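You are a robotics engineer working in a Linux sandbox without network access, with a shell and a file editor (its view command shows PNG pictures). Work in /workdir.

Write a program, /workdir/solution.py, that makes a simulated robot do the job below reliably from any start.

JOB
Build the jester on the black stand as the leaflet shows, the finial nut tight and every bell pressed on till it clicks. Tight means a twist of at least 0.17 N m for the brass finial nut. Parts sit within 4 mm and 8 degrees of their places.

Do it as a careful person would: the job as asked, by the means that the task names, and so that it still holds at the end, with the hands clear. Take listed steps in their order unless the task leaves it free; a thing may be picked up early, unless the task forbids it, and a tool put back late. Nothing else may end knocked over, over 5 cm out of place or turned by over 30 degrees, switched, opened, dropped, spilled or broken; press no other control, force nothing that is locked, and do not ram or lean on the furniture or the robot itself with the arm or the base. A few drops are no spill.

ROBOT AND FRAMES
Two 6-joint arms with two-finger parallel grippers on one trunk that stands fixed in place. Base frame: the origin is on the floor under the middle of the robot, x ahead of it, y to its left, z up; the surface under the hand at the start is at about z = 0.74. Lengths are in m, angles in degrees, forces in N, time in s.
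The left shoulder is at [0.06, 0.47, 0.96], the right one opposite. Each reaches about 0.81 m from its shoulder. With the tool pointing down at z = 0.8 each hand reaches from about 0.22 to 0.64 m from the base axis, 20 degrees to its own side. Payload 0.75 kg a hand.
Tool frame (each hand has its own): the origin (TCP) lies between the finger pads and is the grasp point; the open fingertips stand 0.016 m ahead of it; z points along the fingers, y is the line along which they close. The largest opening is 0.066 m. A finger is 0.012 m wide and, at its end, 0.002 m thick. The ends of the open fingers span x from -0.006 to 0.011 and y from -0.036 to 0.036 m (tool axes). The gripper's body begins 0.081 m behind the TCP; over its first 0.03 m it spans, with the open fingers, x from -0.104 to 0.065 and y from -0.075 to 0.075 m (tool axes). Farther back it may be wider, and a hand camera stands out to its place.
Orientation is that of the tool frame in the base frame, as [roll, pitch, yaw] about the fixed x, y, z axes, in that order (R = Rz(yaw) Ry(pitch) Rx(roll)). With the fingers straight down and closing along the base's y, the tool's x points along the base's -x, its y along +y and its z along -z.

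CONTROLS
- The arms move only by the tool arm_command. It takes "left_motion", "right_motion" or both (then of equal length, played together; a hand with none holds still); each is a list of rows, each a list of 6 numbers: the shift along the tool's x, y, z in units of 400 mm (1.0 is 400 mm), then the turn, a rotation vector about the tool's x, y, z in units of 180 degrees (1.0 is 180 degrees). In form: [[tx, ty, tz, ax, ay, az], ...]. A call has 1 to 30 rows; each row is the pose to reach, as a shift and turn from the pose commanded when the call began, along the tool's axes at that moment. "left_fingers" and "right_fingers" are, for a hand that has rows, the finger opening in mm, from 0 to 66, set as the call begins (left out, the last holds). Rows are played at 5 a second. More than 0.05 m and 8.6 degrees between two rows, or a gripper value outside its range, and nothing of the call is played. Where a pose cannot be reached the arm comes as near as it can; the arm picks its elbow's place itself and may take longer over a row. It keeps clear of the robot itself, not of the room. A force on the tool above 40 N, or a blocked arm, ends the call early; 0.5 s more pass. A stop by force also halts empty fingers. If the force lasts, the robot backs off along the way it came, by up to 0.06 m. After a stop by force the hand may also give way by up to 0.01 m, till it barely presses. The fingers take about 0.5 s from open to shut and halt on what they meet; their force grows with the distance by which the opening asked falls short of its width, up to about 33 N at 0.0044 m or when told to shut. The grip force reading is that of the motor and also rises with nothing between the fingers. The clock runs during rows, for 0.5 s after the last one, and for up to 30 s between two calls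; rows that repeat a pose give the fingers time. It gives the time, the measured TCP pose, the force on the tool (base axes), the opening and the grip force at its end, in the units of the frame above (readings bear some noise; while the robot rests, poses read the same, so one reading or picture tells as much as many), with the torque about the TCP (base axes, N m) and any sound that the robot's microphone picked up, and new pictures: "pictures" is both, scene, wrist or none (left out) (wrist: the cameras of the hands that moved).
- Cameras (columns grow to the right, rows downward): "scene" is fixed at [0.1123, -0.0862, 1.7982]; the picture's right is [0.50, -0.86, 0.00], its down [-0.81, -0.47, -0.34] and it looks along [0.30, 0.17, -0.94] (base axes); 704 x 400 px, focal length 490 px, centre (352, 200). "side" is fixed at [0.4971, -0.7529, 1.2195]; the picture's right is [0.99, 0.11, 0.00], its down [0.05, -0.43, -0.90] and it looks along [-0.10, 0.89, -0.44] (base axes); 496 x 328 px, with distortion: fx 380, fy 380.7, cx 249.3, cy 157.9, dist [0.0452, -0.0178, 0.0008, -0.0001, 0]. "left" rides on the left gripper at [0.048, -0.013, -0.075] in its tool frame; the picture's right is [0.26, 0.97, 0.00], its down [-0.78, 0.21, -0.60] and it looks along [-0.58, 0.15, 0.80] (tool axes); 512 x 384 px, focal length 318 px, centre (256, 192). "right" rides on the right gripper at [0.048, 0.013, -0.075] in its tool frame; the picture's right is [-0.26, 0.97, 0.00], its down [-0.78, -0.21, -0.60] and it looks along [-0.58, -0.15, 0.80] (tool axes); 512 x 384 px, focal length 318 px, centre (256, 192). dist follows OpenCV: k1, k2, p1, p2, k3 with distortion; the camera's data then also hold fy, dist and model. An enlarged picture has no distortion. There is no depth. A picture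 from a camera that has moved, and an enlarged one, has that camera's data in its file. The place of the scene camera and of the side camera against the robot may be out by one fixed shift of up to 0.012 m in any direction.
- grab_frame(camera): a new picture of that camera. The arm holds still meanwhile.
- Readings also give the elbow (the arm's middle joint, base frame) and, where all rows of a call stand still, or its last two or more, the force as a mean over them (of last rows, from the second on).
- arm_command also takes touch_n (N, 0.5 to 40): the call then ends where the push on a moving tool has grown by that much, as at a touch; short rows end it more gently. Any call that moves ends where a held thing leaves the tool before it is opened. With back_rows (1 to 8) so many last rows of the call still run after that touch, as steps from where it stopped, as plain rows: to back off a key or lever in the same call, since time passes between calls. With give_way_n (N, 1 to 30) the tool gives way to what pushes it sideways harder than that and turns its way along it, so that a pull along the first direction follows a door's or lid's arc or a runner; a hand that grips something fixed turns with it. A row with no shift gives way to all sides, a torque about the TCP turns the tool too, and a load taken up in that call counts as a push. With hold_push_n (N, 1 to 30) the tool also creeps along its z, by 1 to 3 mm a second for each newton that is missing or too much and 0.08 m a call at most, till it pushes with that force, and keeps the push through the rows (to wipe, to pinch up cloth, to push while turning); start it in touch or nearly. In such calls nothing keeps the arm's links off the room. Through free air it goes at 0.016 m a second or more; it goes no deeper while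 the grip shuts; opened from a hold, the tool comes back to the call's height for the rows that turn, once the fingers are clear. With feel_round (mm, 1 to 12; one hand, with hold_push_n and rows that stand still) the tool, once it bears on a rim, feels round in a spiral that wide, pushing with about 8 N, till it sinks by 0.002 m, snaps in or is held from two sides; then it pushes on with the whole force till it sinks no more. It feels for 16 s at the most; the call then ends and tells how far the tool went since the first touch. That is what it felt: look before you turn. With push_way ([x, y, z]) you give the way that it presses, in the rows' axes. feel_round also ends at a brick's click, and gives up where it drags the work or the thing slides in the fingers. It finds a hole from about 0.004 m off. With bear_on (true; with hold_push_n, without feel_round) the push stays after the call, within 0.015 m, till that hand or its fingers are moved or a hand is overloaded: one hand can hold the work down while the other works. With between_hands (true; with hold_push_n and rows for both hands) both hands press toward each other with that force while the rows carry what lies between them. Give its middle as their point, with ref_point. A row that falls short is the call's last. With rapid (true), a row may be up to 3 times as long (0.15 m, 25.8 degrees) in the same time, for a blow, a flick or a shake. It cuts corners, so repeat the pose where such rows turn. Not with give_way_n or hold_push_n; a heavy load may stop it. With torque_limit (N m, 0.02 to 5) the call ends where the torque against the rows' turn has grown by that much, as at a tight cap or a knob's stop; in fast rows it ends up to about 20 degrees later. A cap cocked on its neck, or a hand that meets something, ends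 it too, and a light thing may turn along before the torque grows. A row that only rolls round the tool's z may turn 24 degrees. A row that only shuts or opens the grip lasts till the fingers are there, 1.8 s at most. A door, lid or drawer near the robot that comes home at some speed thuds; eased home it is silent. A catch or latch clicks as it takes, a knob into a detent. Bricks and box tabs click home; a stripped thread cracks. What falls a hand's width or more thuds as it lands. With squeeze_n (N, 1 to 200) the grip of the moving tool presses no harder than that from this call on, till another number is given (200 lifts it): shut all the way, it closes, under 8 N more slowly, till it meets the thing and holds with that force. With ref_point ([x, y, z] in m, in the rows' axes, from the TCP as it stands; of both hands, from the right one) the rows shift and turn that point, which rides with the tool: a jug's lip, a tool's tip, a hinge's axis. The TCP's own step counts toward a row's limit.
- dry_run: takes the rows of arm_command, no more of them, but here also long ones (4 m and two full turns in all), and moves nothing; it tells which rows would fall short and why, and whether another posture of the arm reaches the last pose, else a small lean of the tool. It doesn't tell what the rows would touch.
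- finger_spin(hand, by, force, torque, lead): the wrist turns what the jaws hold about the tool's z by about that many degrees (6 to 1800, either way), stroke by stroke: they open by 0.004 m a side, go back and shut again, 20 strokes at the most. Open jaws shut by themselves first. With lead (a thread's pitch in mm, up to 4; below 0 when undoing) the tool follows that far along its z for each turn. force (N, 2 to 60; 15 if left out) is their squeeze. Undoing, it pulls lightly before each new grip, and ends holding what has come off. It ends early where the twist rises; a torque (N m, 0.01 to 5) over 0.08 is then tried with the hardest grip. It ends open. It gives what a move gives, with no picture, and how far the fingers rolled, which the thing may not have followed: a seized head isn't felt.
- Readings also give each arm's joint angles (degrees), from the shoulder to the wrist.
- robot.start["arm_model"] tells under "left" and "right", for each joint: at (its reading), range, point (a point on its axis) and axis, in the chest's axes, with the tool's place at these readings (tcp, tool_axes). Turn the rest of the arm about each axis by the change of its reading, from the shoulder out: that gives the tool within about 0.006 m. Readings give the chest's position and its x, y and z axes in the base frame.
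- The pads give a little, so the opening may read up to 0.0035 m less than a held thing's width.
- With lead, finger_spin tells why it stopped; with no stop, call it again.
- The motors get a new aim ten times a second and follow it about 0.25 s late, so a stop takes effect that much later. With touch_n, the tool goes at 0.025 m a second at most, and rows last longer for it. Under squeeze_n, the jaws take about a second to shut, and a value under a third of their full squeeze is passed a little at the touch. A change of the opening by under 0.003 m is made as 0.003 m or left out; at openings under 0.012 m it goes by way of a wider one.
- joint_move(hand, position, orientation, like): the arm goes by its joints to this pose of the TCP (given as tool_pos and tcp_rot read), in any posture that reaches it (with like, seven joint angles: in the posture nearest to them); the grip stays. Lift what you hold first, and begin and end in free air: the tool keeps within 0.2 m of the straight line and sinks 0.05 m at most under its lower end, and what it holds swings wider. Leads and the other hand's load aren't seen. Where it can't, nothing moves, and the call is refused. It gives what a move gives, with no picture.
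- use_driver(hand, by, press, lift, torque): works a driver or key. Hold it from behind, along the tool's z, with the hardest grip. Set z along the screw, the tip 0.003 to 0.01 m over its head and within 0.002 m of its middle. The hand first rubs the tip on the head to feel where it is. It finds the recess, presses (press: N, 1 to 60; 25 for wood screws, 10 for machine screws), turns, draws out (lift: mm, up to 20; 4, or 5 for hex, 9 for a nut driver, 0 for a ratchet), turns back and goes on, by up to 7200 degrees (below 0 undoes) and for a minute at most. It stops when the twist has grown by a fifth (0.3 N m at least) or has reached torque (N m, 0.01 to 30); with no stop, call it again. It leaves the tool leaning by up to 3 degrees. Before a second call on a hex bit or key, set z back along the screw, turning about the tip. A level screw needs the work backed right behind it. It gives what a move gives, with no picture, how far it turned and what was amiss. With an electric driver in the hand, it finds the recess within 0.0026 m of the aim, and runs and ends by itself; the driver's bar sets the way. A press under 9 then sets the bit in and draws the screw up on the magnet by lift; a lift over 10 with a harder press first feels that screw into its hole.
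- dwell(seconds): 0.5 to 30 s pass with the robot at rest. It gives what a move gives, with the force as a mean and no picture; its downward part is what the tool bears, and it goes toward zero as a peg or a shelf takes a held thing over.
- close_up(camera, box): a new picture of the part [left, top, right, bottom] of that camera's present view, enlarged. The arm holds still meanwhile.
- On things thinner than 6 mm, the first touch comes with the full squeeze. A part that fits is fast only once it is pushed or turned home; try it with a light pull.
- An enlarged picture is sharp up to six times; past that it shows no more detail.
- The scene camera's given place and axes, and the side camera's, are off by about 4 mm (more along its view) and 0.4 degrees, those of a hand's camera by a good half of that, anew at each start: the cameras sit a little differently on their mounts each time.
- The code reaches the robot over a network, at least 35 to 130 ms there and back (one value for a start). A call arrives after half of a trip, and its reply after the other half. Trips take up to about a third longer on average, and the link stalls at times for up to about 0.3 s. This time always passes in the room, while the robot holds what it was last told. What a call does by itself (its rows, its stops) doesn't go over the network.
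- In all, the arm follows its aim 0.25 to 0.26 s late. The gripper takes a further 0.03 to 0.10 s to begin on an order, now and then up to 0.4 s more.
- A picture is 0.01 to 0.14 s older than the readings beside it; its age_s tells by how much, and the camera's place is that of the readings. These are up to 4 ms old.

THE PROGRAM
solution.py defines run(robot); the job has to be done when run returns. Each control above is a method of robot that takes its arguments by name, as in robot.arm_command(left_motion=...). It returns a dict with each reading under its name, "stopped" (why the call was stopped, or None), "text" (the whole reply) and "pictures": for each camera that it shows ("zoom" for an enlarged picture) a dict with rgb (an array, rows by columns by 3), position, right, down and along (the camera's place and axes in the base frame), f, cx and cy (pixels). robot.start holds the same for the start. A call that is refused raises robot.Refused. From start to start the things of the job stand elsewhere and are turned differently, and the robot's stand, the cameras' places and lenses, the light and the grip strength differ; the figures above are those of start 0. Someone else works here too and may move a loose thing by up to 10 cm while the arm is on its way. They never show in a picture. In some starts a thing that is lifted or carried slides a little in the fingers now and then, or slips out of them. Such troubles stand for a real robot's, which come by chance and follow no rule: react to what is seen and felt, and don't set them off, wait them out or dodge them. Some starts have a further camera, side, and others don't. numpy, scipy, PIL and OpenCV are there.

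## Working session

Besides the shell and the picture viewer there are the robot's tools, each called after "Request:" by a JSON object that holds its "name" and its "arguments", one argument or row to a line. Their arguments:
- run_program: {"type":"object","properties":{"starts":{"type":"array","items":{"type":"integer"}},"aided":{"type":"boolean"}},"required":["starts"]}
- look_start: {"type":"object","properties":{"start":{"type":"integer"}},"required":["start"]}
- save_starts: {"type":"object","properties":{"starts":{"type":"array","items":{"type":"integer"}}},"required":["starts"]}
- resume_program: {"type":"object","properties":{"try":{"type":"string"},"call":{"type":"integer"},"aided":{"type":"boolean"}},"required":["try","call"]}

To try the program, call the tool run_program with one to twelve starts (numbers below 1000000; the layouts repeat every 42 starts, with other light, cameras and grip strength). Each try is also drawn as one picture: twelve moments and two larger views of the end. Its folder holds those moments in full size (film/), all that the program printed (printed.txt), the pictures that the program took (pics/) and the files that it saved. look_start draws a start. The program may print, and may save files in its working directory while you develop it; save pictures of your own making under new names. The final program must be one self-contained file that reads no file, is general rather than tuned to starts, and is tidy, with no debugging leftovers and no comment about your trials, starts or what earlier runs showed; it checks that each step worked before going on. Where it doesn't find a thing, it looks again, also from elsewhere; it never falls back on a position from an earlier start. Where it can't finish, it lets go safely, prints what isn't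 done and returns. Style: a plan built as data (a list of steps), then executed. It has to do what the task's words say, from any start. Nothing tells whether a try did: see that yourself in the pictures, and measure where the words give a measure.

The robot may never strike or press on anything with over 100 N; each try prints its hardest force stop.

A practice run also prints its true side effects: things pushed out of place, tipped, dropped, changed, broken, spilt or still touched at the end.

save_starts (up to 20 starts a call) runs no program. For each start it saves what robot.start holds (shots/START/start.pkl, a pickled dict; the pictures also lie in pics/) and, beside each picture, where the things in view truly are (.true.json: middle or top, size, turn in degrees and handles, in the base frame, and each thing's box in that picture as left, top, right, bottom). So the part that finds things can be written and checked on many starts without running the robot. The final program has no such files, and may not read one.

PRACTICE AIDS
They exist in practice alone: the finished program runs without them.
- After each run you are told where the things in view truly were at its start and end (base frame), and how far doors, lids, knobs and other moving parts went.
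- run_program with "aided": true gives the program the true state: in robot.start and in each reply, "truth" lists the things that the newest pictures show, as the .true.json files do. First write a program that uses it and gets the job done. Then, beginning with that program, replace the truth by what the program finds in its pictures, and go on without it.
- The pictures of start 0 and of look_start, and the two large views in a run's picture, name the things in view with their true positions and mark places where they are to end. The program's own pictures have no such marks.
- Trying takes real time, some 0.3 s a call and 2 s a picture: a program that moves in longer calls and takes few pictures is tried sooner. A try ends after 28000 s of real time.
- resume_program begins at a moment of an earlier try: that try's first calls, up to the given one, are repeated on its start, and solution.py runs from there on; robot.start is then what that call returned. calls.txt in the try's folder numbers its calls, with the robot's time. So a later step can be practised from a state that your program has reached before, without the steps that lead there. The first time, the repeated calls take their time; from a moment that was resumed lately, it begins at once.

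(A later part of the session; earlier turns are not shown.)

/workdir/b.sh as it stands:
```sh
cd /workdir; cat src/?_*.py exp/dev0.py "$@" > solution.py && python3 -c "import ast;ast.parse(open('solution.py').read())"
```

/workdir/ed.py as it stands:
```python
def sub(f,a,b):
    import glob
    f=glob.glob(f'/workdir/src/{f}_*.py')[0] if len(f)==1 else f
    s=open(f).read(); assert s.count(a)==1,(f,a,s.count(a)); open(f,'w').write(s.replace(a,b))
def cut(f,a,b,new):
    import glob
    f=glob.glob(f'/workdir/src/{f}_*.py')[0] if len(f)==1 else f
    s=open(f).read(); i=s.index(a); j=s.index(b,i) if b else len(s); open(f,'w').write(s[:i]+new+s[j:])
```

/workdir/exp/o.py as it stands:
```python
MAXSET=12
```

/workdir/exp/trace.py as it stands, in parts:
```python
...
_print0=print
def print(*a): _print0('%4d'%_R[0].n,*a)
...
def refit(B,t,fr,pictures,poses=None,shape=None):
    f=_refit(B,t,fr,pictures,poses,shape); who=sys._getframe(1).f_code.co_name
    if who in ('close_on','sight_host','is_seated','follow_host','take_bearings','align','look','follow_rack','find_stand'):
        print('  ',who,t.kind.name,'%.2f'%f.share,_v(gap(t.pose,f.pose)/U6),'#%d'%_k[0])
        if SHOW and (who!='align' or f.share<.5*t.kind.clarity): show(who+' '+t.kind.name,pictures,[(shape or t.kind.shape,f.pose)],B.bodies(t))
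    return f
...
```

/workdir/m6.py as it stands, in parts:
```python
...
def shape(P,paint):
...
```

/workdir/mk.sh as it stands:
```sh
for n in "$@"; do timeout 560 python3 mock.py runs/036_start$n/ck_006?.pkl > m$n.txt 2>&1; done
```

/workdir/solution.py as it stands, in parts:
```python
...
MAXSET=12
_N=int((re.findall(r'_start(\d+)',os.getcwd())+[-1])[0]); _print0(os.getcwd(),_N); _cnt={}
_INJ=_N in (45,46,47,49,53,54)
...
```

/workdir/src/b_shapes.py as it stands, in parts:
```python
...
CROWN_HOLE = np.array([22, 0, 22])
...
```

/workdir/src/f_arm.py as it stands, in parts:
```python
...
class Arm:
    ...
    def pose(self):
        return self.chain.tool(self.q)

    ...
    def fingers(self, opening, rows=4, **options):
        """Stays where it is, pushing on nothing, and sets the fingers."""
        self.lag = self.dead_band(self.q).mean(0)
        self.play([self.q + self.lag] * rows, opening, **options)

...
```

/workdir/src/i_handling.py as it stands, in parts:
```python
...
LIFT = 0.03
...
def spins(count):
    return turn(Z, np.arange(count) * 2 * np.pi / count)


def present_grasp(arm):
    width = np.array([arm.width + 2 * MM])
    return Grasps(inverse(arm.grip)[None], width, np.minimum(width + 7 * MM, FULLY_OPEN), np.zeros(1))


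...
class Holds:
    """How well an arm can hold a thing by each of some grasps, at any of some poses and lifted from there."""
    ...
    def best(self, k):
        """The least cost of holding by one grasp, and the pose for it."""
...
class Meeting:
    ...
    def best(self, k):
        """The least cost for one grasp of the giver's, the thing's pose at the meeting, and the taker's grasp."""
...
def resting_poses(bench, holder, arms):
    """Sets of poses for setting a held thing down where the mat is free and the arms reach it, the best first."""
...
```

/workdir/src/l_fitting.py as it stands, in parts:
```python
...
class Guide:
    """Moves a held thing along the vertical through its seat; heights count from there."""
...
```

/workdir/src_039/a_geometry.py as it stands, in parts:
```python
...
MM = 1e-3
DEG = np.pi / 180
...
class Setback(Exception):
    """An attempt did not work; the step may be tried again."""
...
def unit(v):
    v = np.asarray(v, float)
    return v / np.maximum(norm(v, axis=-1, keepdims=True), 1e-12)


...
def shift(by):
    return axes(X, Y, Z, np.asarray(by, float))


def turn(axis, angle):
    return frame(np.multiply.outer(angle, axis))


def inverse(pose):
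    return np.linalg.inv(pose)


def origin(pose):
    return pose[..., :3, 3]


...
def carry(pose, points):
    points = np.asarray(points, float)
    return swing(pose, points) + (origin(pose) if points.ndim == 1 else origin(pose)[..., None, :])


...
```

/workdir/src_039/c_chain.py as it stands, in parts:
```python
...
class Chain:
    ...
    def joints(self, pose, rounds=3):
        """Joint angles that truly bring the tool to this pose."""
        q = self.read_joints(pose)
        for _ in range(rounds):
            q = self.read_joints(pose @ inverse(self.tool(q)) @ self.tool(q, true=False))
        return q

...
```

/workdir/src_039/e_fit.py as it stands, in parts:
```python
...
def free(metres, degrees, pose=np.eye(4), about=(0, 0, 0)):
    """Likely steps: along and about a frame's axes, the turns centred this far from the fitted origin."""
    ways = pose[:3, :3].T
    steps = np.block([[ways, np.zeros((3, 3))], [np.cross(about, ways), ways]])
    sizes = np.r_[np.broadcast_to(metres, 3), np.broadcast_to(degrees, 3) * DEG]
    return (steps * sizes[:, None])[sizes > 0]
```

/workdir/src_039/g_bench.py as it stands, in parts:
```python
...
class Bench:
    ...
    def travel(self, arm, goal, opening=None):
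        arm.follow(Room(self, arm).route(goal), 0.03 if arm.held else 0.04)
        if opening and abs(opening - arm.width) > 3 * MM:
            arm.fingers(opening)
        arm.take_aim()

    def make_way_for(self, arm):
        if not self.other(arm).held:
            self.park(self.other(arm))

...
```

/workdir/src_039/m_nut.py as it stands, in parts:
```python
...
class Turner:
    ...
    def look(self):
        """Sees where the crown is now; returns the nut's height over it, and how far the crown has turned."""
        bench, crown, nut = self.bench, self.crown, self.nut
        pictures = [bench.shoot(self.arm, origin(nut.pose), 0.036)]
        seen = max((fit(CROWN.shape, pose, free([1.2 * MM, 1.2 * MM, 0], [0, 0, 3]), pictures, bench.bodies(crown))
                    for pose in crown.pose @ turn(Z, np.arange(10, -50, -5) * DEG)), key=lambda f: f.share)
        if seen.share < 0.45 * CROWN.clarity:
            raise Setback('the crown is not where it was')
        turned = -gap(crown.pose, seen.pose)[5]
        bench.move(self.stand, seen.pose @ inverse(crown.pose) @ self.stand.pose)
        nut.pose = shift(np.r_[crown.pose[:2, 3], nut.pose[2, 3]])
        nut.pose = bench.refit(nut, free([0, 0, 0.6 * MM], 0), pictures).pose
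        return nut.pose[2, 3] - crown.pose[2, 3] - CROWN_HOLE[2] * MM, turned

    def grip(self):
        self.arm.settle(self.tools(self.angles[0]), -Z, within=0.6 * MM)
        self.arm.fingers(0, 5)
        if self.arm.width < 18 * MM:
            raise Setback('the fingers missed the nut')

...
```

```bash
cd /workdir && cat > e2.py <<'EOF'
from ed import *
sub('m','''        nut.pose = shift(np.r_[crown.pose[:2, 3], nut.pose[2, 3]])
        nut.pose = bench.refit(nut, free([0, 0, 0.6 * MM], 0), pictures).pose
''','''        starts = shift(origin(crown.pose) + np.outer(CROWN_HOLE[2] + np.arange(7), MM * Z))
        nut.pose = bench.refit(nut, free([0, 0, 0.6 * MM], 0), pictures, starts).pose
''')
EOF
python3 e2.py; cat mock.py | cut -c1-220; sh b.sh exp/trace.py exp/o.py; (sh mk.sh 0 &  TIP=150 sh mk.sh 1; wait); grep -c . m0.txt m1.txt; grep "Setback\|Done\|Not done\|Error\|END" m0.txt m1.txt | cut -c1-150
```

```text
from lib import *
import lib,traceback
G=lib.__dict__
class Mock:
    class Refused(Exception): pass
    def __init__(s,B): s.B=B; s.start=B.robot.start; s.n=0; s.w=.02
    def reply(s):
        s.n+=1; return {'stopped':None}
    def pic(s,camera,key,box=None):
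        s.n+=1; a=s.B.arms[camera=='right']; d=dict(s.start['pictures'][camera]); T=a.chain.tool(a.q,true=False)@a.chain.mount
        d.update(right=T[:3,0],down=T[:3,1],along=T[:3,2],position=T[:3,3]); return {'pictures':{key:d}}
    def grab_frame(s,camera): return s.pic(camera,camera)
    def close_up(s,camera,box): return s.pic(camera,'zoom')
def play(s,aims,opening=None,**o):
    R=s.robot; R.n+=1; aims=s.paced([s.aim]+list(aims),.045,8*DEG); assert np.isfinite(aims).all(); s.aim=aims[-1]; s.q=s.aim-s.lag
    if opening is not None: s.width=min(max(opening,R.w*(opening==0)),.066)
    if s.held: s.held.pose=s.pose@s.grip
    if sys._getframe(2).f_code.co_name=='press_bell' and sys._getframe(2).f_locals['force']>10: s.heard='snap'
Arm.play=play; Arm.take_aim=lambda s:s.robot.reply()
G['fit']=lambda sh,p,*a,**k: Fit(p,np.eye(6),.7,.1)
G['best_fit']=lambda k,ps,*a: Fit(ps[0],np.eye(6),.7,.1)
G['look_alikes']=lambda k,p:[p]
G['locate_on_grid']=lambda *a:None
G['slit_poses']=lambda a,p:[a.pose@a.grip]
def wrap(n,f):
    o=G[n]
    def g(*a,**k): f(*a); return o(*a,**k)
    G[n]=g
def co(B,a,t,g,*x): B.robot.w=g.width-.002; T=t.pose@g.frame; print('\n ',a.side[0],t.kind.name,'lean %.0f'%(np.arccos(-T[2,2])/DEG),end='',flush=True)
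wrap('close_on',co); wrap('set_down',lambda *a:print(' SET DOWN',end='')); wrap('hand_over',lambda *a:print(" PASS",end=""))
_tb=Guide.take_bearings
def tb(s):
    _tb(s)
    if s.height>.01:
        m=carry(s.host.pose,s.place.mouth); v=m-origin(s.arm.pose@s.arm.chain.lens); print(' put lean %.0f'%(np.arccos(-s.arm.pose[2,2])/DEG),end='')
        for q in s.vantages: w=m-origin(s.bench.other(s.arm).chain.predict(q)[0]); print(' witness az %.0f el %.0f d %.2f'%(wrapped(azimuth(v)-azimuth(w))/DEG,np.arcsin(-unit(w)[2])/DEG,norm(w)),end='')
Guide.take_bearings=tb
_t=Turner.turn
def tt(s,a,p):
    r=_t(s,a,p)
    if np.size(a)>1: s.nut.pose=shift(-LEAD*np.ptp(a)*Z)@s.nut.pose
    return .3*(p>5)
Turner.turn=tt
def lk(s): return s.nut.pose[2,3]-s.crown.pose[2,3]-.022,0
Turner.look=lk
def fs(B,p): G['follow_face'](B,p) if 0 else None
G['survey']=G['measure_stand']=lambda B:None
import q5,q6
for k in ('Holds','Meeting','best_grasp'): setattr(q5,k,G[k])
_sd=G['set_down']
def sd(B,a,*x):
    t=a.held; _sd(B,a,*x); print(' at',(t.middle/MM).round(),q5.opts(B,t,x[0].poses,x[0].rise) if x and x[0] and t.kind in HORNS else '',end='')
G['set_down']=sd
_ri=Setback.__init__
def si(s,*a):
    _ri(s,*a); print('\n    [',' < '.join(f'{f.name}:{f.lineno}' for f in traceback.extract_stack()[-2:-8:-1] if f.name!='g'),']',end='')
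Setback.__init__=si
def go(B):
    R=Mock(B); B.robot=R; B.dice=np.random.default_rng(0); B.setbacks=0
    for a in B.arms: a.robot=R
    if os.environ.get('TIP'):
        for t in B.things:
            if t.kind in BELLS: t.pose=shift(np.r_[t.middle[:2],MAT_Z+.0095])@turn(Z,B.dice.random()*6.28)@turn(X,float(os.environ['TIP'])*DEG)@shift(-t.kind.shape.middle)
    G['Bench']=type('B',(),{'__new__':lambda c,r:B,'park':Bench.park}); t0=time.time(); G['run'](R); print('\ncalls',R.n,'%.0fs'%(time.time()-t0)); G['Bench']=Bench
if __name__=='__main__':
    for f in sys.argv[1:]: print('=====',f); go(ck(f))
m0.txt:25
m1.txt:33
m0.txt:Done: clear the space round the stand
m0.txt:  l ruff lean 30 put lean 30Done: put the ruff on the post
m0.txt:  l silver bell lean 10 put lean 15 witness az -96 el 24 d 0.21Done: press the silver bells on the ruff
m0.txt:  l frill lean 23 put lean 23Done: put the frill on the post
m0.txt:  l head lean 8 put lean 8Done: put the head on the post
m0.txt:  l crown lean 7 put lean 8Done: put the crown on the post
m0.txt:  l nut lean 1 put lean 0 witness az -97 el 15 d 0.16Done: set the nut on the thread
m0.txt:Done: screw the nut tight
m0.txt:  r green horn lean 11 put lean 75 witness az 96 el 23 d 0.16 witness az 47 el 34 d 0.21Done: stand the horns in the crown
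m0.txt:  l gold bell lean 15 put lean 15 witness az -95 el 22 d 0.21Done: press the gold bells on the horns
m1.txt:  r red horn lean 35 SET DOWN at [372. -46. 756.] Done: clear the space round the stand
m1.txt:  l ruff lean 37 put lean 37Done: put the ruff on the post
m1.txt:  r silver bell lean 31 put lean 22 witness az 70 el 16 d 0.21Done: press the silver bells on the ruff
m1.txt:  l frill lean 27 put lean 37Done: put the frill on the post
m1.txt:  l head lean 36 put lean 37Done: put the head on the post
m1.txt:  r crown lean 37 put lean 37Done: put the crown on the post
m1.txt:  r nut lean 37 put lean 37 witness az 98 el 15 d 0.16Done: set the nut on the thread
m1.txt:Done: screw the nut tight
m1.txt:  r green horn lean 33 put lean 89 witness az 86 el 31 d 0.21 witness az 59 el 44 d 0.21Done: stand the horns in the crown
m1.txt:  r gold bell lean 31 put lean 22 witness az 101 el 24 d 0.21Done: press the gold bells on the horns
```

```bash
cd /workdir && cut -c1-150 m1.txt | grep -i "bell"; (TIP=180 sh mk.sh 3 &  TIP=123 sh mk.sh 4; wait); grep -i "bell\|Setback" m3.txt m4.txt | cut -c1-110
cat > exp/inj.py <<'EOF'
_N=int((re.findall(r'_start(\d+)',os.getcwd())+[-1])[0]); _print0(os.getcwd(),_N); _cnt={}
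_INJ=_N in INJ_STARTS
_lu=Guide.line_up
_pu=pick_up
def pick_up(B,a,t,g,*x):
    _pu(B,a,t,g,*x); k=t.kind.name; _cnt[k]=_cnt.get(k,0)+1
    if _INJ and (k,_cnt[k]) in INJ_DROPS[INJ_STARTS.index(_N)%len(INJ_DROPS)]:
        print('INJ drop',k)
        poses=next(resting_poses(B,a,B.arms)); spot=carry(poses[0],t.kind.shape.middle); hinge=unit(a.grip[1,:3]*[1,1,0])
        for tilt in (70,55,40,20,0):
            ps=shift(spot+.05*Z)@np.concatenate([spins(24)@turn(hinge,s*tilt*DEG) for s in (1,-1)])@shift(-t.kind.shape.middle)
            c,p=Holds(B,a,t,present_grasp(a),ps,LIFT).best(0)
            if c<np.inf:
                B.make_way_for(a); B.travel(a,a.chain.joints(p@inverse(a.grip))); a.fingers(.066); raise Setback('INJ dropped at tilt %d'%tilt)
EOF
cat > exp/o.py <<'EOF'
MAXSET=16
INJ_STARTS=[56,57,58,60]
INJ_DROPS=[(('silver bell',2),('nut',1),('gold bell',2),('frill',1)),(('silver bell',1),('nut',1),('gold bell',1),('head',1))]
EOF
sh b.sh exp/trace.py exp/o.py exp/inj.py; df -h /workdir | tail -1; du -sh runs
```

```text
  r silver bell lean 50 SET DOWN at [402.  44. 759.] 
  l silver bell lean 24 put lean 30 witness az -118 el 24 d 0.21
  r silver bell lean 25 SET DOWN at [ 342. -376.  757.] 
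  r silver bell lean 45 put lean 45 witness az 81 el 16 d 0.21
  r silver bell lean 25 SET DOWN at [402.  44. 757.] 
  l silver bell lean 37 put lean 53 witness az -105 el 36 d 0.16
  r silver bell lean 50 SET DOWN at [ 342. -376.  759.] 
  r silver bell lean 31 put lean 22 witness az 70 el 16 d 0.21Done: press the silver bells on the ruff
  r gold bell lean 50 SET DOWN at [ 342. -376.  759.] 
  r gold bell lean 9 put lean 45 witness az 102 el 22 d 0.16
  r gold bell lean 50 SET DOWN at [342.  -1. 759.] 
  l gold bell lean 26 put lean 30 witness az -109 el 31 d 0.21
  r gold bell lean 51 SET DOWN at [ 342. -376.  759.] 
  r gold bell lean 31 put lean 22 witness az 99 el 15 d 0.16
  r gold bell lean 50 SET DOWN at [ 342. -376.  759.] 
  r gold bell lean 31 put lean 22 witness az 101 el 24 d 0.21Done: press the gold bells on the horns
m3.txt:  r silver bell lean 55 SET DOWN at [ 323. -261.  757.] 
m3.txt:  r silver bell lean 45 put lean 45 witness az 96 el 26 d 0.21
m3.txt:  r silver bell lean 55 SET DOWN at [ 327. -111.  757.] 
m3.txt:  l silver bell lean 37 put lean 52 witness az 132 el 40 d 0.16
m3.txt:  r silver bell lean 55 SET DOWN at [329. -51. 757.] 
m3.txt:  l silver bell lean 45 put lean 45 witness az -99 el 14 d 0.21
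m3.txt:  r silver bell lean 55 SET DOWN at [328. -66. 757.] 
m3.txt:  l silver bell lean 37 put lean 52 witness az -74 el 14 d 0.27Done: press the silver bells on the ruff
m3.txt:  r gold bell lean 55 SET DOWN at [328. -66. 756.] 
m3.txt:  l gold bell lean 45 put lean 45 witness az -101 el 14 d 0.21
m3.txt:  r gold bell lean 55 SET DOWN at [328. -66. 756.] 
m3.txt:  l gold bell lean 45 put lean 45 witness az -105 el 14 d 0.21
m3.txt:  r gold bell lean 55 SET DOWN at [328. -66. 756.] 
m3.txt:  l gold bell lean 45 put lean 45 witness az -92 el 14 d 0.27
m3.txt:  r gold bell lean 55 SET DOWN at [328. -66. 756.] 
m3.txt:  l gold bell lean 45 put lean 45 witness az -96 el 23 d 0.27Done: press the gold bells on the horns
m4.txt:  r silver bell lean 27 SET DOWN at [ 369. -220.  759.] 
m4.txt:  r silver bell lean 24 put lean 30 witness az 109 el 31 d 0.21
m4.txt:  r silver bell lean 43 SET DOWN at [ 367. -415.  761.] 
m4.txt:  r silver bell lean 10 put lean 8 witness az 84 el 15 d 0.16
m4.txt:  r silver bell lean 45 SET DOWN at [ 367. -415.  761.] 
m4.txt:  r silver bell lean 10 put lean 8 witness az 78 el 16 d 0.21
m4.txt:  r silver bell lean 45 SET DOWN at [ 367. -415.  761.] 
m4.txt:  r silver bell lean 10 put lean 8 witness az 98 el 33 d 0.27Done: press the silver bells on the ruff
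m4.txt:  r gold bell lean 43 SET DOWN at [ 322. -415.  760.] 
m4.txt:  r gold bell lean 3 put lean 15 witness az 86 el 24 d 0.21
m4.txt:  r gold bell lean 43 SET DOWN at [ 322. -415.  760.] 
m4.txt:  r gold bell lean 3 put lean 15 witness az 92 el 24 d 0.21
m4.txt:  r gold bell lean 43 SET DOWN at [ 322. -415.  760.] 
m4.txt:  r gold bell lean 10 put lean 8 witness az 92 el 24 d 0.21
m4.txt:  r gold bell lean 45 SET DOWN at [ 322. -415.  760.] 
m4.txt:  r gold bell lean 10 put lean 8 witness az 97 el 24 d 0.21Done: press the gold bells on the horns
/dev/vda        252G  7.4G   74G  10% /
5.8G	runs
```

Request:
{"name": "run_program", "arguments": {
  "starts": [47,48,51,55,56,57,58,59,60,61,84,86],
  "aided": true
}}

```text
start 47: the program ran to its end; ended at 3265 s after 1837 calls; force stops 0; side effects: none; picture: runs/040_start47/film.png
truly, at the start (base frame, m): black jester stand middle [0.449, 0.114, 0.827], turned 138.0 degrees; purple ruff middle [0.51, 0.401, 0.757], turned -177.0 degrees; yellow frill middle [0.479, 0.547, 0.753], turned 69.0 degrees; masked jester head middle [0.342, 0.324, 0.777], turned 138.0 degrees; harlequin crown middle [0.298, 0.128, 0.76], turned 163.0 degrees; red horn middle [0.575, 0.046, 0.756], turned 64.0 degrees; green horn middle [0.646, -0.252, 0.747], turned 29.0 degrees; red horn middle [0.592, -0.106, 0.761], turned -102.0 degrees; green horn middle [0.578, -0.153, 0.756], turned -30.0 degrees; brass finial nut middle [0.292, 0.447, 0.762], turned -27.0 degrees; silver bell middle [0.394, -0.242, 0.76], turned 31.0 degrees; gold bell middle [0.291, -0.253, 0.759], turned -25.0 degrees; silver bell middle [0.359, -0.332, 0.75], turned -118.0 degrees; gold bell middle [0.489, -0.273, 0.751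], turned 44.0 degrees; silver bell middle [0.349, -0.116, 0.76], turned 78.0 degrees; gold bell middle [0.302, -0.083, 0.759], turned 72.0 degrees
truly, at the end (base frame, m): black jester stand middle [0.447, 0.114, 0.827], turned 138.0 degrees; purple ruff middle [0.447, 0.114, 0.795], turned 47.0 degrees; yellow frill middle [0.447, 0.114, 0.809], turned -43.0 degrees; masked jester head middle [0.447, 0.114, 0.844], turned 135.0 degrees; harlequin crown middle [0.447, 0.114, 0.883], turned 135.0 degrees; red horn middle [0.418, 0.143, 0.916], turned 135.0 degrees; green horn middle [0.418, 0.085, 0.916], turned -135.0 degrees; red horn middle [0.476, 0.085, 0.916], turned -45.0 degrees; green horn middle [0.476, 0.143, 0.916], turned 45.0 degrees; brass finial nut middle [0.447, 0.114, 0.907], turned -82.0 degrees; silver bell middle [0.449, 0.057, 0.802], turned -40.0 degrees; gold bell middle [0.492, 0.069, 0.963], turned -107.0 degrees; silver bell middle [0.504, 0.116, 0.802], turned 177.0 degrees; gold bell middle [0.403, 0.069, 0.963], turned 17.0 degrees; silver bell middle [0.445, 0.171, 0.802], turned 63.0 degrees; gold bell middle [0.492, 0.159, 0.963], turned 96.0 degrees

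start 48: the program ran to its end; ended at 3153 s after 1637 calls; force stops 0; side effects: none; picture: runs/040_start48/film.png
truly, at the start (base frame, m): black jester stand middle [0.38, 0.08, 0.827], turned 90.0 degrees; purple ruff middle [0.506, 0.289, 0.757], turned 73.0 degrees; yellow frill middle [0.42, 0.436, 0.755], turned -79.0 degrees; masked jester head middle [0.29, 0.356, 0.777], turned -1.0 degrees; harlequin crown middle [0.365, 0.235, 0.76], turned -69.0 degrees; red horn middle [0.585, 0.114, 0.756], turned 145.0 degrees; green horn middle [0.604, -0.244, 0.756], turned -28.0 degrees; red horn middle [0.597, -0.117, 0.756], turned -64.0 degrees; green horn middle [0.547, 0.054, 0.756], turned 8.0 degrees; brass finial nut middle [0.294, 0.18, 0.762], turned 112.0 degrees; silver bell middle [0.476, 0.039, 0.76], turned -90.0 degrees; gold bell middle [0.372, -0.123, 0.759], turned -107.0 degrees; silver bell middle [0.407, -0.034, 0.76], turned -52.0 degrees; gold bell middle [0.362, -0.085, 0.759], turned 140.0 degrees; silver bell middle [0.295, -0.234, 0.76], turned -59.0 degrees; gold bell middle [0.369, -0.325, 0.75], turned 34.0 degrees
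truly, at the end (base frame, m): black jester stand middle [0.38, 0.079, 0.827], turned 90.0 degrees; purple ruff middle [0.38, 0.079, 0.795], turned -1.0 degrees; yellow frill middle [0.38, 0.079, 0.809], turned 179.0 degrees; masked jester head middle [0.38, 0.079, 0.844], turned -92.0 degrees; harlequin crown middle [0.38, 0.079, 0.883], turned -93.0 degrees; red horn middle [0.378, 0.038, 0.917], turned -93.0 degrees; green horn middle [0.421, 0.077, 0.917], turned -3.0 degrees; red horn middle [0.382, 0.12, 0.917], turned 87.0 degrees; green horn middle [0.339, 0.081, 0.916], turned 177.0 degrees; brass finial nut middle [0.38, 0.079, 0.907], turned 81.0 degrees; silver bell middle [0.34, 0.12, 0.802], turned -46.0 degrees; gold bell middle [0.317, 0.082, 0.963], turned -137.0 degrees; silver bell middle [0.421, 0.119, 0.802], turned -77.0 degrees; gold bell middle [0.383, 0.142, 0.963], turned 116.0 degrees; silver bell middle [0.42, 0.038, 0.802], turned -136.0 degrees; gold bell middle [0.443, 0.076, 0.963], turned -34.0 degrees

start 51: the program ran to its end; ended at 3256 s after 1723 calls; force stops 0; side effects: none; picture: runs/040_start51/film.png
truly, at the start (base frame, m): black jester stand middle [0.487, 0.063, 0.827], turned 172.0 degrees; purple ruff middle [0.513, 0.222, 0.757], turned 4.0 degrees; yellow frill middle [0.467, 0.474, 0.755], turned -111.0 degrees; masked jester head middle [0.329, 0.31, 0.777], turned 67.0 degrees; harlequin crown middle [0.313, 0.164, 0.76], turned 162.0 degrees; red horn middle [0.585, -0.167, 0.756], turned -60.0 degrees; green horn middle [0.581, -0.095, 0.756], turned -48.0 degrees; red horn middle [0.497, -0.373, 0.747], turned -151.0 degrees; green horn middle [0.582, -0.276, 0.756],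 turned 130.0 degrees; brass finial nut middle [0.365, 0.47, 0.762], turned -90.0 degrees; silver bell middle [0.294, -0.139, 0.76], turned -47.0 degrees; gold bell middle [0.298, -0.256, 0.759], turned 33.0 degrees; silver bell middle [0.285, -0.056, 0.76], turned 9.0 degrees; gold bell middle [0.354, -0.217, 0.759], turned 54.0 degrees; silver bell middle [0.422, -0.149, 0.76], turned -127.0 degrees; gold bell middle [0.324, -0.322, 0.759], turned -57.0 degrees
truly, at the end (base frame, m): black jester stand middle [0.481, 0.072, 0.827], turned 172.0 degrees; purple ruff middle [0.481, 0.072, 0.795], turned 82.0 degrees; yellow frill middle [0.481, 0.072, 0.809], turned 82.0 degrees; masked jester head middle [0.481, 0.072, 0.844], turned -10.0 degrees; harlequin crown middle [0.481, 0.072, 0.883], turned 170.0 degrees; red horn middle [0.44, 0.079, 0.916], turned 170.0 degrees; green horn middle [0.488, 0.112, 0.916], turned 80.0 degrees; red horn middle [0.521, 0.065, 0.916], turned -10.0 degrees; green horn middle [0.474, 0.032, 0.916], turned -100.0 degrees; brass finial nut middle [0.481, 0.072, 0.907], turned -69.0 degrees; silver bell middle [0.515, 0.026, 0.802], turned -131.0 degrees; gold bell middle [0.418, 0.083, 0.963], turned 35.0 degrees; silver bell middle [0.527, 0.106, 0.802], turned 20.0 degrees; gold bell middle [0.47, 0.01, 0.963], turned 154.0 degrees; silver bell middle [0.435, 0.038, 0.802], turned -70.0 degrees; gold bell middle [0.543, 0.061, 0.963], turned -148.0 degrees

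start 55: the program ran to its end; ended at 3446 s after 1931 calls; force stops 0; side effects: none; picture: runs/040_start55/film.png
truly, at the start (base frame, m): black jester stand middle [0.385, 0.071, 0.827], turned 14.0 degrees; purple ruff middle [0.516, 0.299, 0.757], turned -45.0 degrees; yellow frill middle [0.338, 0.47, 0.755], turned -172.0 degrees; masked jester head middle [0.337, 0.33, 0.777], turned 96.0 degrees; harlequin crown middle [0.379, 0.218, 0.76], turned -70.0 degrees; red horn middle [0.519, -0.316, 0.751], turned 20.0 degrees; green horn middle [0.548, 0.073, 0.756], turned -167.0 degrees; red horn middle [0.682, -0.139, 0.747], turned 57.0 degrees; green horn middle [0.502, 0.037, 0.756], turned 93.0 degrees; brass finial nut middle [0.363, 0.389, 0.762], turned 93.0 degrees; silver bell middle [0.306, -0.229, 0.76], turned -55.0 degrees; gold bell middle [0.35, -0.296, 0.759], turned -162.0 degrees; silver bell middle [0.313, -0.279, 0.76], turned -22.0 degrees; gold bell middle [0.39, -0.22, 0.759], turned 55.0 degrees; silver bell middle [0.336, -0.128, 0.76], turned 63.0 degrees; gold bell middle [0.446, -0.058, 0.759], turned 5.0 degrees
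truly, at the end (base frame, m): black jester stand middle [0.38, 0.072, 0.827], turned 11.0 degrees; purple ruff middle [0.38, 0.072, 0.795], turned -169.0 degrees; yellow frill middle [0.38, 0.072, 0.809], turned -171.0 degrees; masked jester head middle [0.38, 0.073, 0.844], turned 99.0 degrees; harlequin crown middle [0.38, 0.073, 0.883], turned -81.0 degrees; red horn middle [0.387, 0.032, 0.916], turned -81.0 degrees; green horn middle [0.34, 0.066, 0.916], turned -171.0 degrees; red horn middle [0.374, 0.113, 0.917], turned 99.0 degrees; green horn middle [0.42, 0.079, 0.916], turned 9.0 degrees; brass finial nut middle [0.38, 0.072, 0.907], turned 40.0 degrees; silver bell middle [0.348, 0.025, 0.802], turned -38.0 degrees; gold bell middle [0.39, 0.01, 0.963], turned 157.0 degrees; silver bell middle [0.427, 0.04, 0.802], turned -96.0 degrees; gold bell middle [0.371, 0.135, 0.963], turned -94.0 degrees; silver bell middle [0.333, 0.104, 0.802], turned -18.0 degrees; gold bell middle [0.317, 0.063, 0.963], turned 43.0 degrees

start 56: the program ran to its end; ended at 6271 s after 3158 calls; force stops 0; side effects: none; picture: runs/040_start56/film.png
truly, at the start (base frame, m): black jester stand middle [0.461, 0.044, 0.827], turned 23.0 degrees; purple ruff middle [0.52, 0.243, 0.757], turned 116.0 degrees; yellow frill middle [0.422, 0.47, 0.755], turned -45.0 degrees; masked jester head middle [0.37, 0.267, 0.777], turned -152.0 degrees; harlequin crown middle [0.308, 0.103, 0.76], turned -67.0 degrees; red horn middle [0.592, -0.123, 0.756], turned 8.0 degrees; green horn middle [0.546, -0.323, 0.756], turned -97.0 degrees; red horn middle [0.602, -0.26, 0.751], turned 25.0 degrees; green horn middle [0.546, -0.224, 0.777], turned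 -163.0 degrees; brass finial nut middle [0.355, 0.379, 0.762], turned 3.0 degrees; silver bell middle [0.318, -0.197, 0.76], turned 142.0 degrees; gold bell middle [0.39, -0.285, 0.759], turned -47.0 degrees; silver bell middle [0.325, -0.301, 0.76], turned -56.0 degrees; gold bell middle [0.359, -0.207, 0.759], turned 39.0 degrees; silver bell middle [0.348, -0.245, 0.76], turned -148.0 degrees; gold bell middle [0.311, -0.039, 0.759], turned 35.0 degrees
truly, at the end (base frame, m): black jester stand middle [0.45, 0.053, 0.827], turned 10.0 degrees; purple ruff middle [0.451, 0.053, 0.795], turned 10.0 degrees; yellow frill middle [0.451, 0.053, 0.809], turned 10.0 degrees; masked jester head middle [0.45, 0.053, 0.844], turned 98.0 degrees; harlequin crown middle [0.45, 0.053, 0.883], turned -83.0 degrees; red horn middle [0.445, 0.094, 0.917], turned 97.0 degrees; green horn middle [0.491, 0.058, 0.917], turned 7.0 degrees; red horn middle [0.456, 0.013, 0.917], turned -83.0 degrees; green horn middle [0.41, 0.048, 0.918], turned -173.0 degrees; brass finial nut middle [0.45, 0.053, 0.907], turned -112.0 degrees; silver bell middle [0.418, 0.006, 0.802], turned -152.0 degrees; gold bell middle [0.387, 0.045, 0.965], turned 54.0 degrees; silver bell middle [0.497, 0.02, 0.802], turned 68.0 degrees; gold bell middle [0.46, -0.01, 0.963], turned -30.0 degrees; silver bell middle [0.404, 0.085, 0.802], turned 17.0 degrees; gold bell middle [0.162, 0.032, 0.054], turned -180.0 degrees

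start 57: the program ran to its end; ended at 6941 s after 3439 calls; force stops 0; side effects: js gold3 on the floor; picture: runs/040_start57/film.png
truly, at the start (base frame, m): black jester stand middle [0.456, 0.084, 0.827], turned -45.0 degrees; purple ruff middle [0.555, 0.282, 0.757], turned 90.0 degrees; yellow frill middle [0.381, 0.475, 0.755], turned -107.0 degrees; masked jester head middle [0.43, 0.337, 0.777], turned 125.0 degrees; harlequin crown middle [0.366, 0.219, 0.76], turned -70.0 degrees; red horn middle [0.651, -0.133, 0.747], turned 9.0 degrees; green horn middle [0.565, -0.311, 0.752], turned 97.0 degrees; red horn middle [0.574, -0.075, 0.756], turned 165.0 degrees; green horn middle [0.546, -0.299, 0.772], turned 12.0 degrees; brass finial nut middle [0.295, 0.202, 0.762], turned 58.0 degrees; silver bell middle [0.307, 0.085, 0.76], turned -17.0 degrees; gold bell middle [0.291, -0.11, 0.759], turned -138.0 degrees; silver bell middle [0.407, -0.058, 0.76], turned 127.0 degrees; gold bell middle [0.294, 0.015, 0.759], turned 89.0 degrees; silver bell middle [0.352, -0.059, 0.76], turned 171.0 degrees; gold bell middle [0.438, -0.303, 0.759], turned -63.0 degrees
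truly, at the end (base frame, m): black jester stand middle [0.448, 0.093, 0.827], turned -54.0 degrees; purple ruff middle [0.448, 0.093, 0.795], turned 36.0 degrees; yellow frill middle [0.449, 0.093, 0.809], turned 126.0 degrees; masked jester head middle [0.449, 0.093, 0.844], turned 33.0 degrees; harlequin crown middle [0.449, 0.093, 0.883], turned -56.0 degrees; red horn middle [0.415, 0.07, 0.916], turned -146.0 degrees; green horn middle [0.426, 0.127, 0.917], turned 124.0 degrees; red horn middle [0.482, 0.116, 0.917], turned 34.0 degrees; green horn middle [0.471, 0.059, 0.916], turned -56.0 degrees; brass finial nut middle [0.448, 0.093, 0.907], turned 173.0 degrees; silver bell middle [0.44, 0.037, 0.802], turned 125.0 degrees; gold bell middle [0.501, 0.129, 0.963], turned -113.0 degrees; silver bell middle [0.392, 0.102, 0.802], turned 173.0 degrees; gold bell middle [0.396, 0.057, 0.963], turned 93.0 degrees; silver bell middle [0.505, 0.084, 0.802], turned 105.0 degrees; gold bell middle [0.484, 0.041, 0.963], turned 4.0 degrees

start 58: the program ran to its end; ended at 4136 s after 2224 calls; force stops 0; side effects: none; picture: runs/040_start58/film.png
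truly, at the start (base frame, m): black jester stand middle [0.462, 0.189, 0.827], turned -44.0 degrees; purple ruff middle [0.504, 0.405, 0.757], turned -44.0 degrees; yellow frill middle [0.46, 0.555, 0.755], turned 84.0 degrees; masked jester head middle [0.357, 0.411, 0.777], turned -44.0 degrees; harlequin crown middle [0.311, 0.249, 0.76], turned 14.0 degrees; red horn middle [0.575, 0.058, 0.756], turned -151.0 degrees; green horn middle [0.591, -0.164, 0.756], turned 117.0 degrees; red horn middle [0.576, -0.052, 0.757], turned 150.0 degrees; green horn middle [0.581, -0.23, 0.748], turned -14.0 degrees; brass finial nut middle [0.289, 0.399, 0.762], turned 18.0 degrees; silver bell middle [0.316, 0.157, 0.76], turned 64.0 degrees; gold bell middle [0.293, 0.104, 0.759], turned 31.0 degrees; silver bell middle [0.305, -0.054, 0.76], turned 180.0 degrees; gold bell middle [0.47, -0.251, 0.748], turned 118.0 degrees; silver bell middle [0.31, -0.166, 0.76], turned 45.0 degrees; gold bell middle [0.319, -0.264, 0.748], turned 23.0 degrees
truly, at the end (base frame, m): black jester stand middle [0.461, 0.19, 0.827], turned -45.0 degrees; purple ruff middle [0.461, 0.19, 0.795], turned -45.0 degrees; yellow frill middle [0.461, 0.19, 0.809], turned 45.0 degrees; masked jester head middle [0.461, 0.19, 0.844], turned -44.0 degrees; harlequin crown middle [0.461, 0.19, 0.883], turned 43.0 degrees; red horn middle [0.489, 0.16, 0.916], turned -47.0 degrees; green horn middle [0.431, 0.162, 0.917], turned -137.0 degrees; red horn middle [0.432, 0.219, 0.917], turned 133.0 degrees; green horn middle [0.49, 0.218, 0.916], turned 43.0 degrees; brass finial nut middle [0.461, 0.19, 0.907], turned -158.0 degrees; silver bell middle [0.404, 0.189, 0.802], turned 118.0 degrees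; gold bell middle [0.504, 0.143, 0.963], turned 119.0 degrees; silver bell middle [0.461, 0.247, 0.802], turned 164.0 degrees; gold bell middle [0.414, 0.146, 0.963], turned 103.0 degrees; silver bell middle [0.518, 0.19, 0.802], turned 32.0 degrees; gold bell middle [0.416, 0.235, 0.963], turned 101.0 degrees

start 59: the program ran to its end; ended at 5538 s after 3132 calls; force stops 0; side effects: none; picture: runs/040_start59/film.png
truly, at the start (base frame, m): black jester stand middle [0.513, 0.042, 0.827], turned -45.0 degrees; purple ruff middle [0.559, 0.257, 0.757], turned -45.0 degrees; yellow frill middle [0.481, 0.376, 0.755], turned -80.0 degrees; masked jester head middle [0.357, 0.269, 0.777], turned -57.0 degrees; harlequin crown middle [0.373, 0.385, 0.76], turned -150.0 degrees; red horn middle [0.59, -0.083, 0.756], turned -133.0 degrees; green horn middle [0.562, -0.382, 0.748], turned -161.0 degrees; red horn middle [0.666, -0.234, 0.753], turned 138.0 degrees; green horn middle [0.619, -0.273, 0.771], turned -167.0 degrees; brass finial nut middle [0.439, 0.274, 0.762], turned -155.0 degrees; silver bell middle [0.347, -0.063, 0.76], turned 145.0 degrees; gold bell middle [0.341, -0.01, 0.759], turned 65.0 degrees; silver bell middle [0.479, -0.418, 0.749], turned 16.0 degrees; gold bell middle [0.414, -0.095, 0.759], turned -49.0 degrees; silver bell middle [0.429, -0.236, 0.76], turned -94.0 degrees; gold bell middle [0.368, -0.124, 0.759], turned -65.0 degrees
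truly, at the end (base frame, m): black jester stand middle [0.499, 0.041, 0.827], turned -53.0 degrees; purple ruff middle [0.499, 0.041, 0.795], turned -143.0 degrees; yellow frill middle [0.5, 0.041, 0.809], turned -53.0 degrees; masked jester head middle [0.499, 0.041, 0.844], turned -145.0 degrees; harlequin crown middle [0.499, 0.041, 0.883], turned -54.0 degrees; red horn middle [0.466, 0.017, 0.916], turned -144.0 degrees; green horn middle [0.523, 0.008, 0.916], turned -54.0 degrees; red horn middle [0.533, 0.065, 0.916], turned 36.0 degrees; green horn middle [0.476, 0.074, 0.916], turned 126.0 degrees; brass finial nut middle [0.499, 0.041, 0.907], turned -124.0 degrees; silver bell middle [0.507, 0.097, 0.802], turned 142.0 degrees; gold bell middle [0.448, 0.004, 0.963], turned 111.0 degrees; silver bell middle [0.556, 0.033, 0.802], turned 37.0 degrees; gold bell middle [0.551, 0.078, 0.963], turned -20.0 degrees; silver bell middle [0.443, 0.049, 0.802], turned -157.0 degrees; gold bell middle [0.536, -0.01, 0.963], turned -144.0 degrees

start 60: the program ran to its end; ended at 2669 s after 1368 calls; force stops 0; side effects: none; picture: runs/040_start60/film.png
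truly, at the start (base frame, m): black jester stand middle [0.446, -0.002, 0.827], turned 49.0 degrees; purple ruff middle [0.509, 0.229, 0.757], turned -46.0 degrees; yellow frill middle [0.486, 0.403, 0.755], turned 15.0 degrees; masked jester head middle [0.362, 0.241, 0.777], turned -46.0 degrees; harlequin crown middle [0.371, 0.151, 0.76], turned -71.0 degrees; red horn middle [0.613, 0.013, 0.751], turned -1.0 degrees; green horn middle [0.585, -0.345, 0.756], turned -58.0 degrees; red horn middle [0.513, -0.386, 0.756], turned -142.0 degrees; green horn middle [0.579, -0.228, 0.756], turned -39.0 degrees; brass finial nut middle [0.307, 0.356, 0.762], turned -125.0 degrees; silver bell middle [0.354, -0.216, 0.76], turned -30.0 degrees; gold bell middle [0.301, -0.041, 0.759], turned -165.0 degrees; silver bell middle [0.356, -0.304, 0.76], turned -20.0 degrees; gold bell middle [0.411, -0.2, 0.759], turned -68.0 degrees; silver bell middle [0.319, -0.083, 0.76], turned -145.0 degrees; gold bell middle [0.285, -0.369, 0.759], turned -25.0 degrees
truly, at the end (base frame, m): black jester stand middle [0.447, -0.001, 0.827], turned 49.0 degrees; purple ruff middle [0.447, -0.001, 0.795], turned -132.0 degrees; yellow frill middle [0.447, -0.001, 0.809], turned 48.0 degrees; masked jester head middle [0.335, -0.127, 0.776], turned 3.0 degrees; harlequin crown middle [0.371, 0.151, 0.76], turned -71.0 degrees; red horn middle [0.613, 0.013, 0.751], turned -1.0 degrees; green horn middle [0.585, -0.345, 0.756], turned -58.0 degrees; red horn middle [0.513, -0.386, 0.756], turned -142.0 degrees; green horn middle [0.579, -0.228, 0.756], turned -39.0 degrees; brass finial nut middle [0.307, 0.356, 0.762], turned -125.0 degrees; silver bell middle [0.444, 0.056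, 0.802], turned -130.0 degrees; gold bell middle [0.301, -0.041, 0.759], turned -165.0 degrees; silver bell middle [0.451, -0.058, 0.802], turned -39.0 degrees; gold bell middle [0.411, -0.2, 0.759], turned -68.0 degrees; silver bell middle [0.39, -0.004, 0.802], turned -161.0 degrees; gold bell middle [0.285, -0.369, 0.759], turned -25.0 degrees

start 61: the program ran to its end; ended at 3195 s after 1763 calls; force stops 0; side effects: none; picture: runs/040_start61/film.png
truly, at the start (base frame, m): black jester stand middle [0.431, 0.095, 0.827], turned 175.0 degrees; purple ruff middle [0.563, 0.298, 0.757], turned -17.0 degrees; yellow frill middle [0.42, 0.496, 0.755], turned -96.0 degrees; masked jester head middle [0.416, 0.333, 0.777], turned -148.0 degrees; harlequin crown middle [0.32, 0.216, 0.76], turned 0.0 degrees; red horn middle [0.562, 0.149, 0.756], turned 155.0 degrees; green horn middle [0.576, -0.258, 0.756], turned -52.0 degrees; red horn middle [0.54, 0.079, 0.756], turned 0.0 degrees; green horn middle [0.621, -0.065, 0.758], turned 146.0 degrees; brass finial nut middle [0.333, 0.475, 0.762], turned -38.0 degrees; silver bell middle [0.404, -0.019, 0.76], turned -151.0 degrees; gold bell middle [0.444, -0.285, 0.759], turned -141.0 degrees; silver bell middle [0.389, -0.293, 0.76], turned -109.0 degrees; gold bell middle [0.483, -0.012, 0.759], turned -18.0 degrees; silver bell middle [0.383, -0.255, 0.76], turned 136.0 degrees; gold bell middle [0.351, -0.321, 0.75], turned 65.0 degrees
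truly, at the end (base frame, m): black jester stand middle [0.426, 0.097, 0.827], turned 173.0 degrees; purple ruff middle [0.426, 0.097, 0.795], turned 83.0 degrees; yellow frill middle [0.425, 0.097, 0.809], turned 83.0 degrees; masked jester head middle [0.425, 0.097, 0.844], turned -98.0 degrees; harlequin crown middle [0.425, 0.097, 0.883], turned -8.0 degrees; red horn middle [0.385, 0.103, 0.917], turned 172.0 degrees; green horn middle [0.42, 0.057, 0.917], turned -98.0 degrees; red horn middle [0.466, 0.091, 0.917], turned -8.0 degrees; green horn middle [0.431, 0.138, 0.917], turned 82.0 degrees; brass finial nut middle [0.426, 0.097, 0.907], turned -93.0 degrees; silver bell middle [0.39, 0.142, 0.802], turned -144.0 degrees; gold bell middle [0.417, 0.034, 0.963], turned -174.0 degrees; silver bell middle [0.47, 0.132, 0.802], turned -97.0 degrees; gold bell middle [0.363, 0.106, 0.963], turned -38.0 degrees; silver bell middle [0.381, 0.062, 0.802], turned -158.0 degrees; gold bell middle [0.488, 0.088, 0.963], turned 179.0 degrees

start 84: the program ran to its end; ended at 4125 s after 2261 calls; force stops 0; side effects: none; picture: runs/040_start84/film.png
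truly, at the start (base frame, m): black jester stand middle [0.47, 0.14, 0.827], turned -45.0 degrees; purple ruff middle [0.542, 0.363, 0.757], turned -160.0 degrees; yellow frill middle [0.427, 0.505, 0.755], turned -90.0 degrees; masked jester head middle [0.375, 0.409, 0.777], turned 92.0 degrees; harlequin crown middle [0.38, 0.275, 0.76], turned -70.0 degrees; red horn middle [0.549, -0.268, 0.748], turned 179.0 degrees; green horn middle [0.539, -0.138, 0.796], turned 0.0 degrees; red horn middle [0.601, -0.224, 0.756], turned 68.0 degrees; green horn middle [0.627, -0.192, 0.754], turned -122.0 degrees; brass finial nut middle [0.328, 0.519, 0.762], turned 119.0 degrees; silver bell middle [0.34, 0.16, 0.76], turned -56.0 degrees; gold bell middle [0.34, -0.013, 0.759], turned 38.0 degrees; silver bell middle [0.303, 0.113, 0.76], turned 35.0 degrees; gold bell middle [0.404, -0.241, 0.759], turned 13.0 degrees; silver bell middle [0.303, -0.203, 0.76], turned 14.0 degrees; gold bell middle [0.305, 0.212, 0.759], turned -162.0 degrees
truly, at the end (base frame, m): black jester stand middle [0.467, 0.143, 0.827], turned -47.0 degrees; purple ruff middle [0.467, 0.143, 0.795], turned -137.0 degrees; yellow frill middle [0.467, 0.142, 0.809], turned -47.0 degrees; masked jester head middle [0.467, 0.142, 0.844], turned 42.0 degrees; harlequin crown middle [0.467, 0.143, 0.883], turned -49.0 degrees; red horn middle [0.498, 0.169, 0.917], turned 41.0 degrees; green horn middle [0.494, 0.112, 0.917], turned -49.0 degrees; red horn middle [0.436, 0.116, 0.917], turned -139.0 degrees; green horn middle [0.441, 0.174, 0.917], turned 131.0 degrees; brass finial nut middle [0.467, 0.143, 0.907], turned 65.0 degrees; silver bell middle [0.465, 0.086, 0.802], turned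 30.0 degrees; gold bell middle [0.419, 0.101, 0.963], turned 56.0 degrees; silver bell middle [0.469, 0.2, 0.802], turned 29.0 degrees; gold bell middle [0.515, 0.184, 0.963], turned 73.0 degrees; silver bell middle [0.524, 0.141, 0.802], turned 0.0 degrees; gold bell middle [0.426, 0.191, 0.963], turned 160.0 degrees

start 86: the program ran to its end; ended at 2923 s after 1569 calls; force stops 0; side effects: none; picture: runs/040_start86/film.png
truly, at the start (base frame, m): black jester stand middle [0.52, 0.079, 0.827], turned -45.0 degrees; purple ruff middle [0.555, 0.302, 0.757], turned 171.0 degrees; yellow frill middle [0.484, 0.481, 0.755], turned -55.0 degrees; masked jester head middle [0.422, 0.353, 0.777], turned -178.0 degrees; harlequin crown middle [0.431, 0.215, 0.76], turned -70.0 degrees; red horn middle [0.668, -0.056, 0.754], turned 141.0 degrees; green horn middle [0.694, -0.179, 0.751], turned 82.0 degrees; red horn middle [0.66, -0.105, 0.756], turned 42.0 degrees; green horn middle [0.565, -0.415, 0.747], turned -121.0 degrees; brass finial nut middle [0.337, 0.491, 0.757], turned 28.0 degrees; silver bell middle [0.361, 0.051, 0.76], turned 48.0 degrees; gold bell middle [0.462, -0.298, 0.759], turned 2.0 degrees; silver bell middle [0.405, -0.1, 0.76], turned 52.0 degrees; gold bell middle [0.404, -0.282, 0.759], turned 112.0 degrees; silver bell middle [0.47, -0.054, 0.76], turned 141.0 degrees; gold bell middle [0.365, -0.254, 0.759], turned -80.0 degrees
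truly, at the end (base frame, m): black jester stand middle [0.502, 0.081, 0.827], turned -58.0 degrees; purple ruff middle [0.502, 0.081, 0.795], turned -148.0 degrees; yellow frill middle [0.502, 0.081, 0.809], turned -150.0 degrees; masked jester head middle [0.502, 0.081, 0.844], turned -152.0 degrees; harlequin crown middle [0.502, 0.081, 0.883], turned -60.0 degrees; red horn middle [0.718, -0.086, 0.747], turned -167.0 degrees; green horn middle [0.693, -0.18, 0.751], turned 86.0 degrees; red horn middle [0.537, 0.102, 0.917], turned 30.0 degrees; green horn middle [0.522, 0.046, 0.917], turned -61.0 degrees; brass finial nut middle [0.502, 0.081, 0.907], turned 172.0 degrees; silver bell middle [0.489, 0.026, 0.802], turned 2.0 degrees; gold bell middle [0.462, -0.298, 0.759], turned 2.0 degrees; silver bell middle [0.558, 0.068, 0.802], turned 32.0 degrees; gold bell middle [0.404, -0.281, 0.759], turned 112.0 degrees; silver bell middle [0.446, 0.094, 0.802], turned 166.0 degrees; gold bell middle [0.364, -0.254, 0.759], turned -80.0 degrees
```

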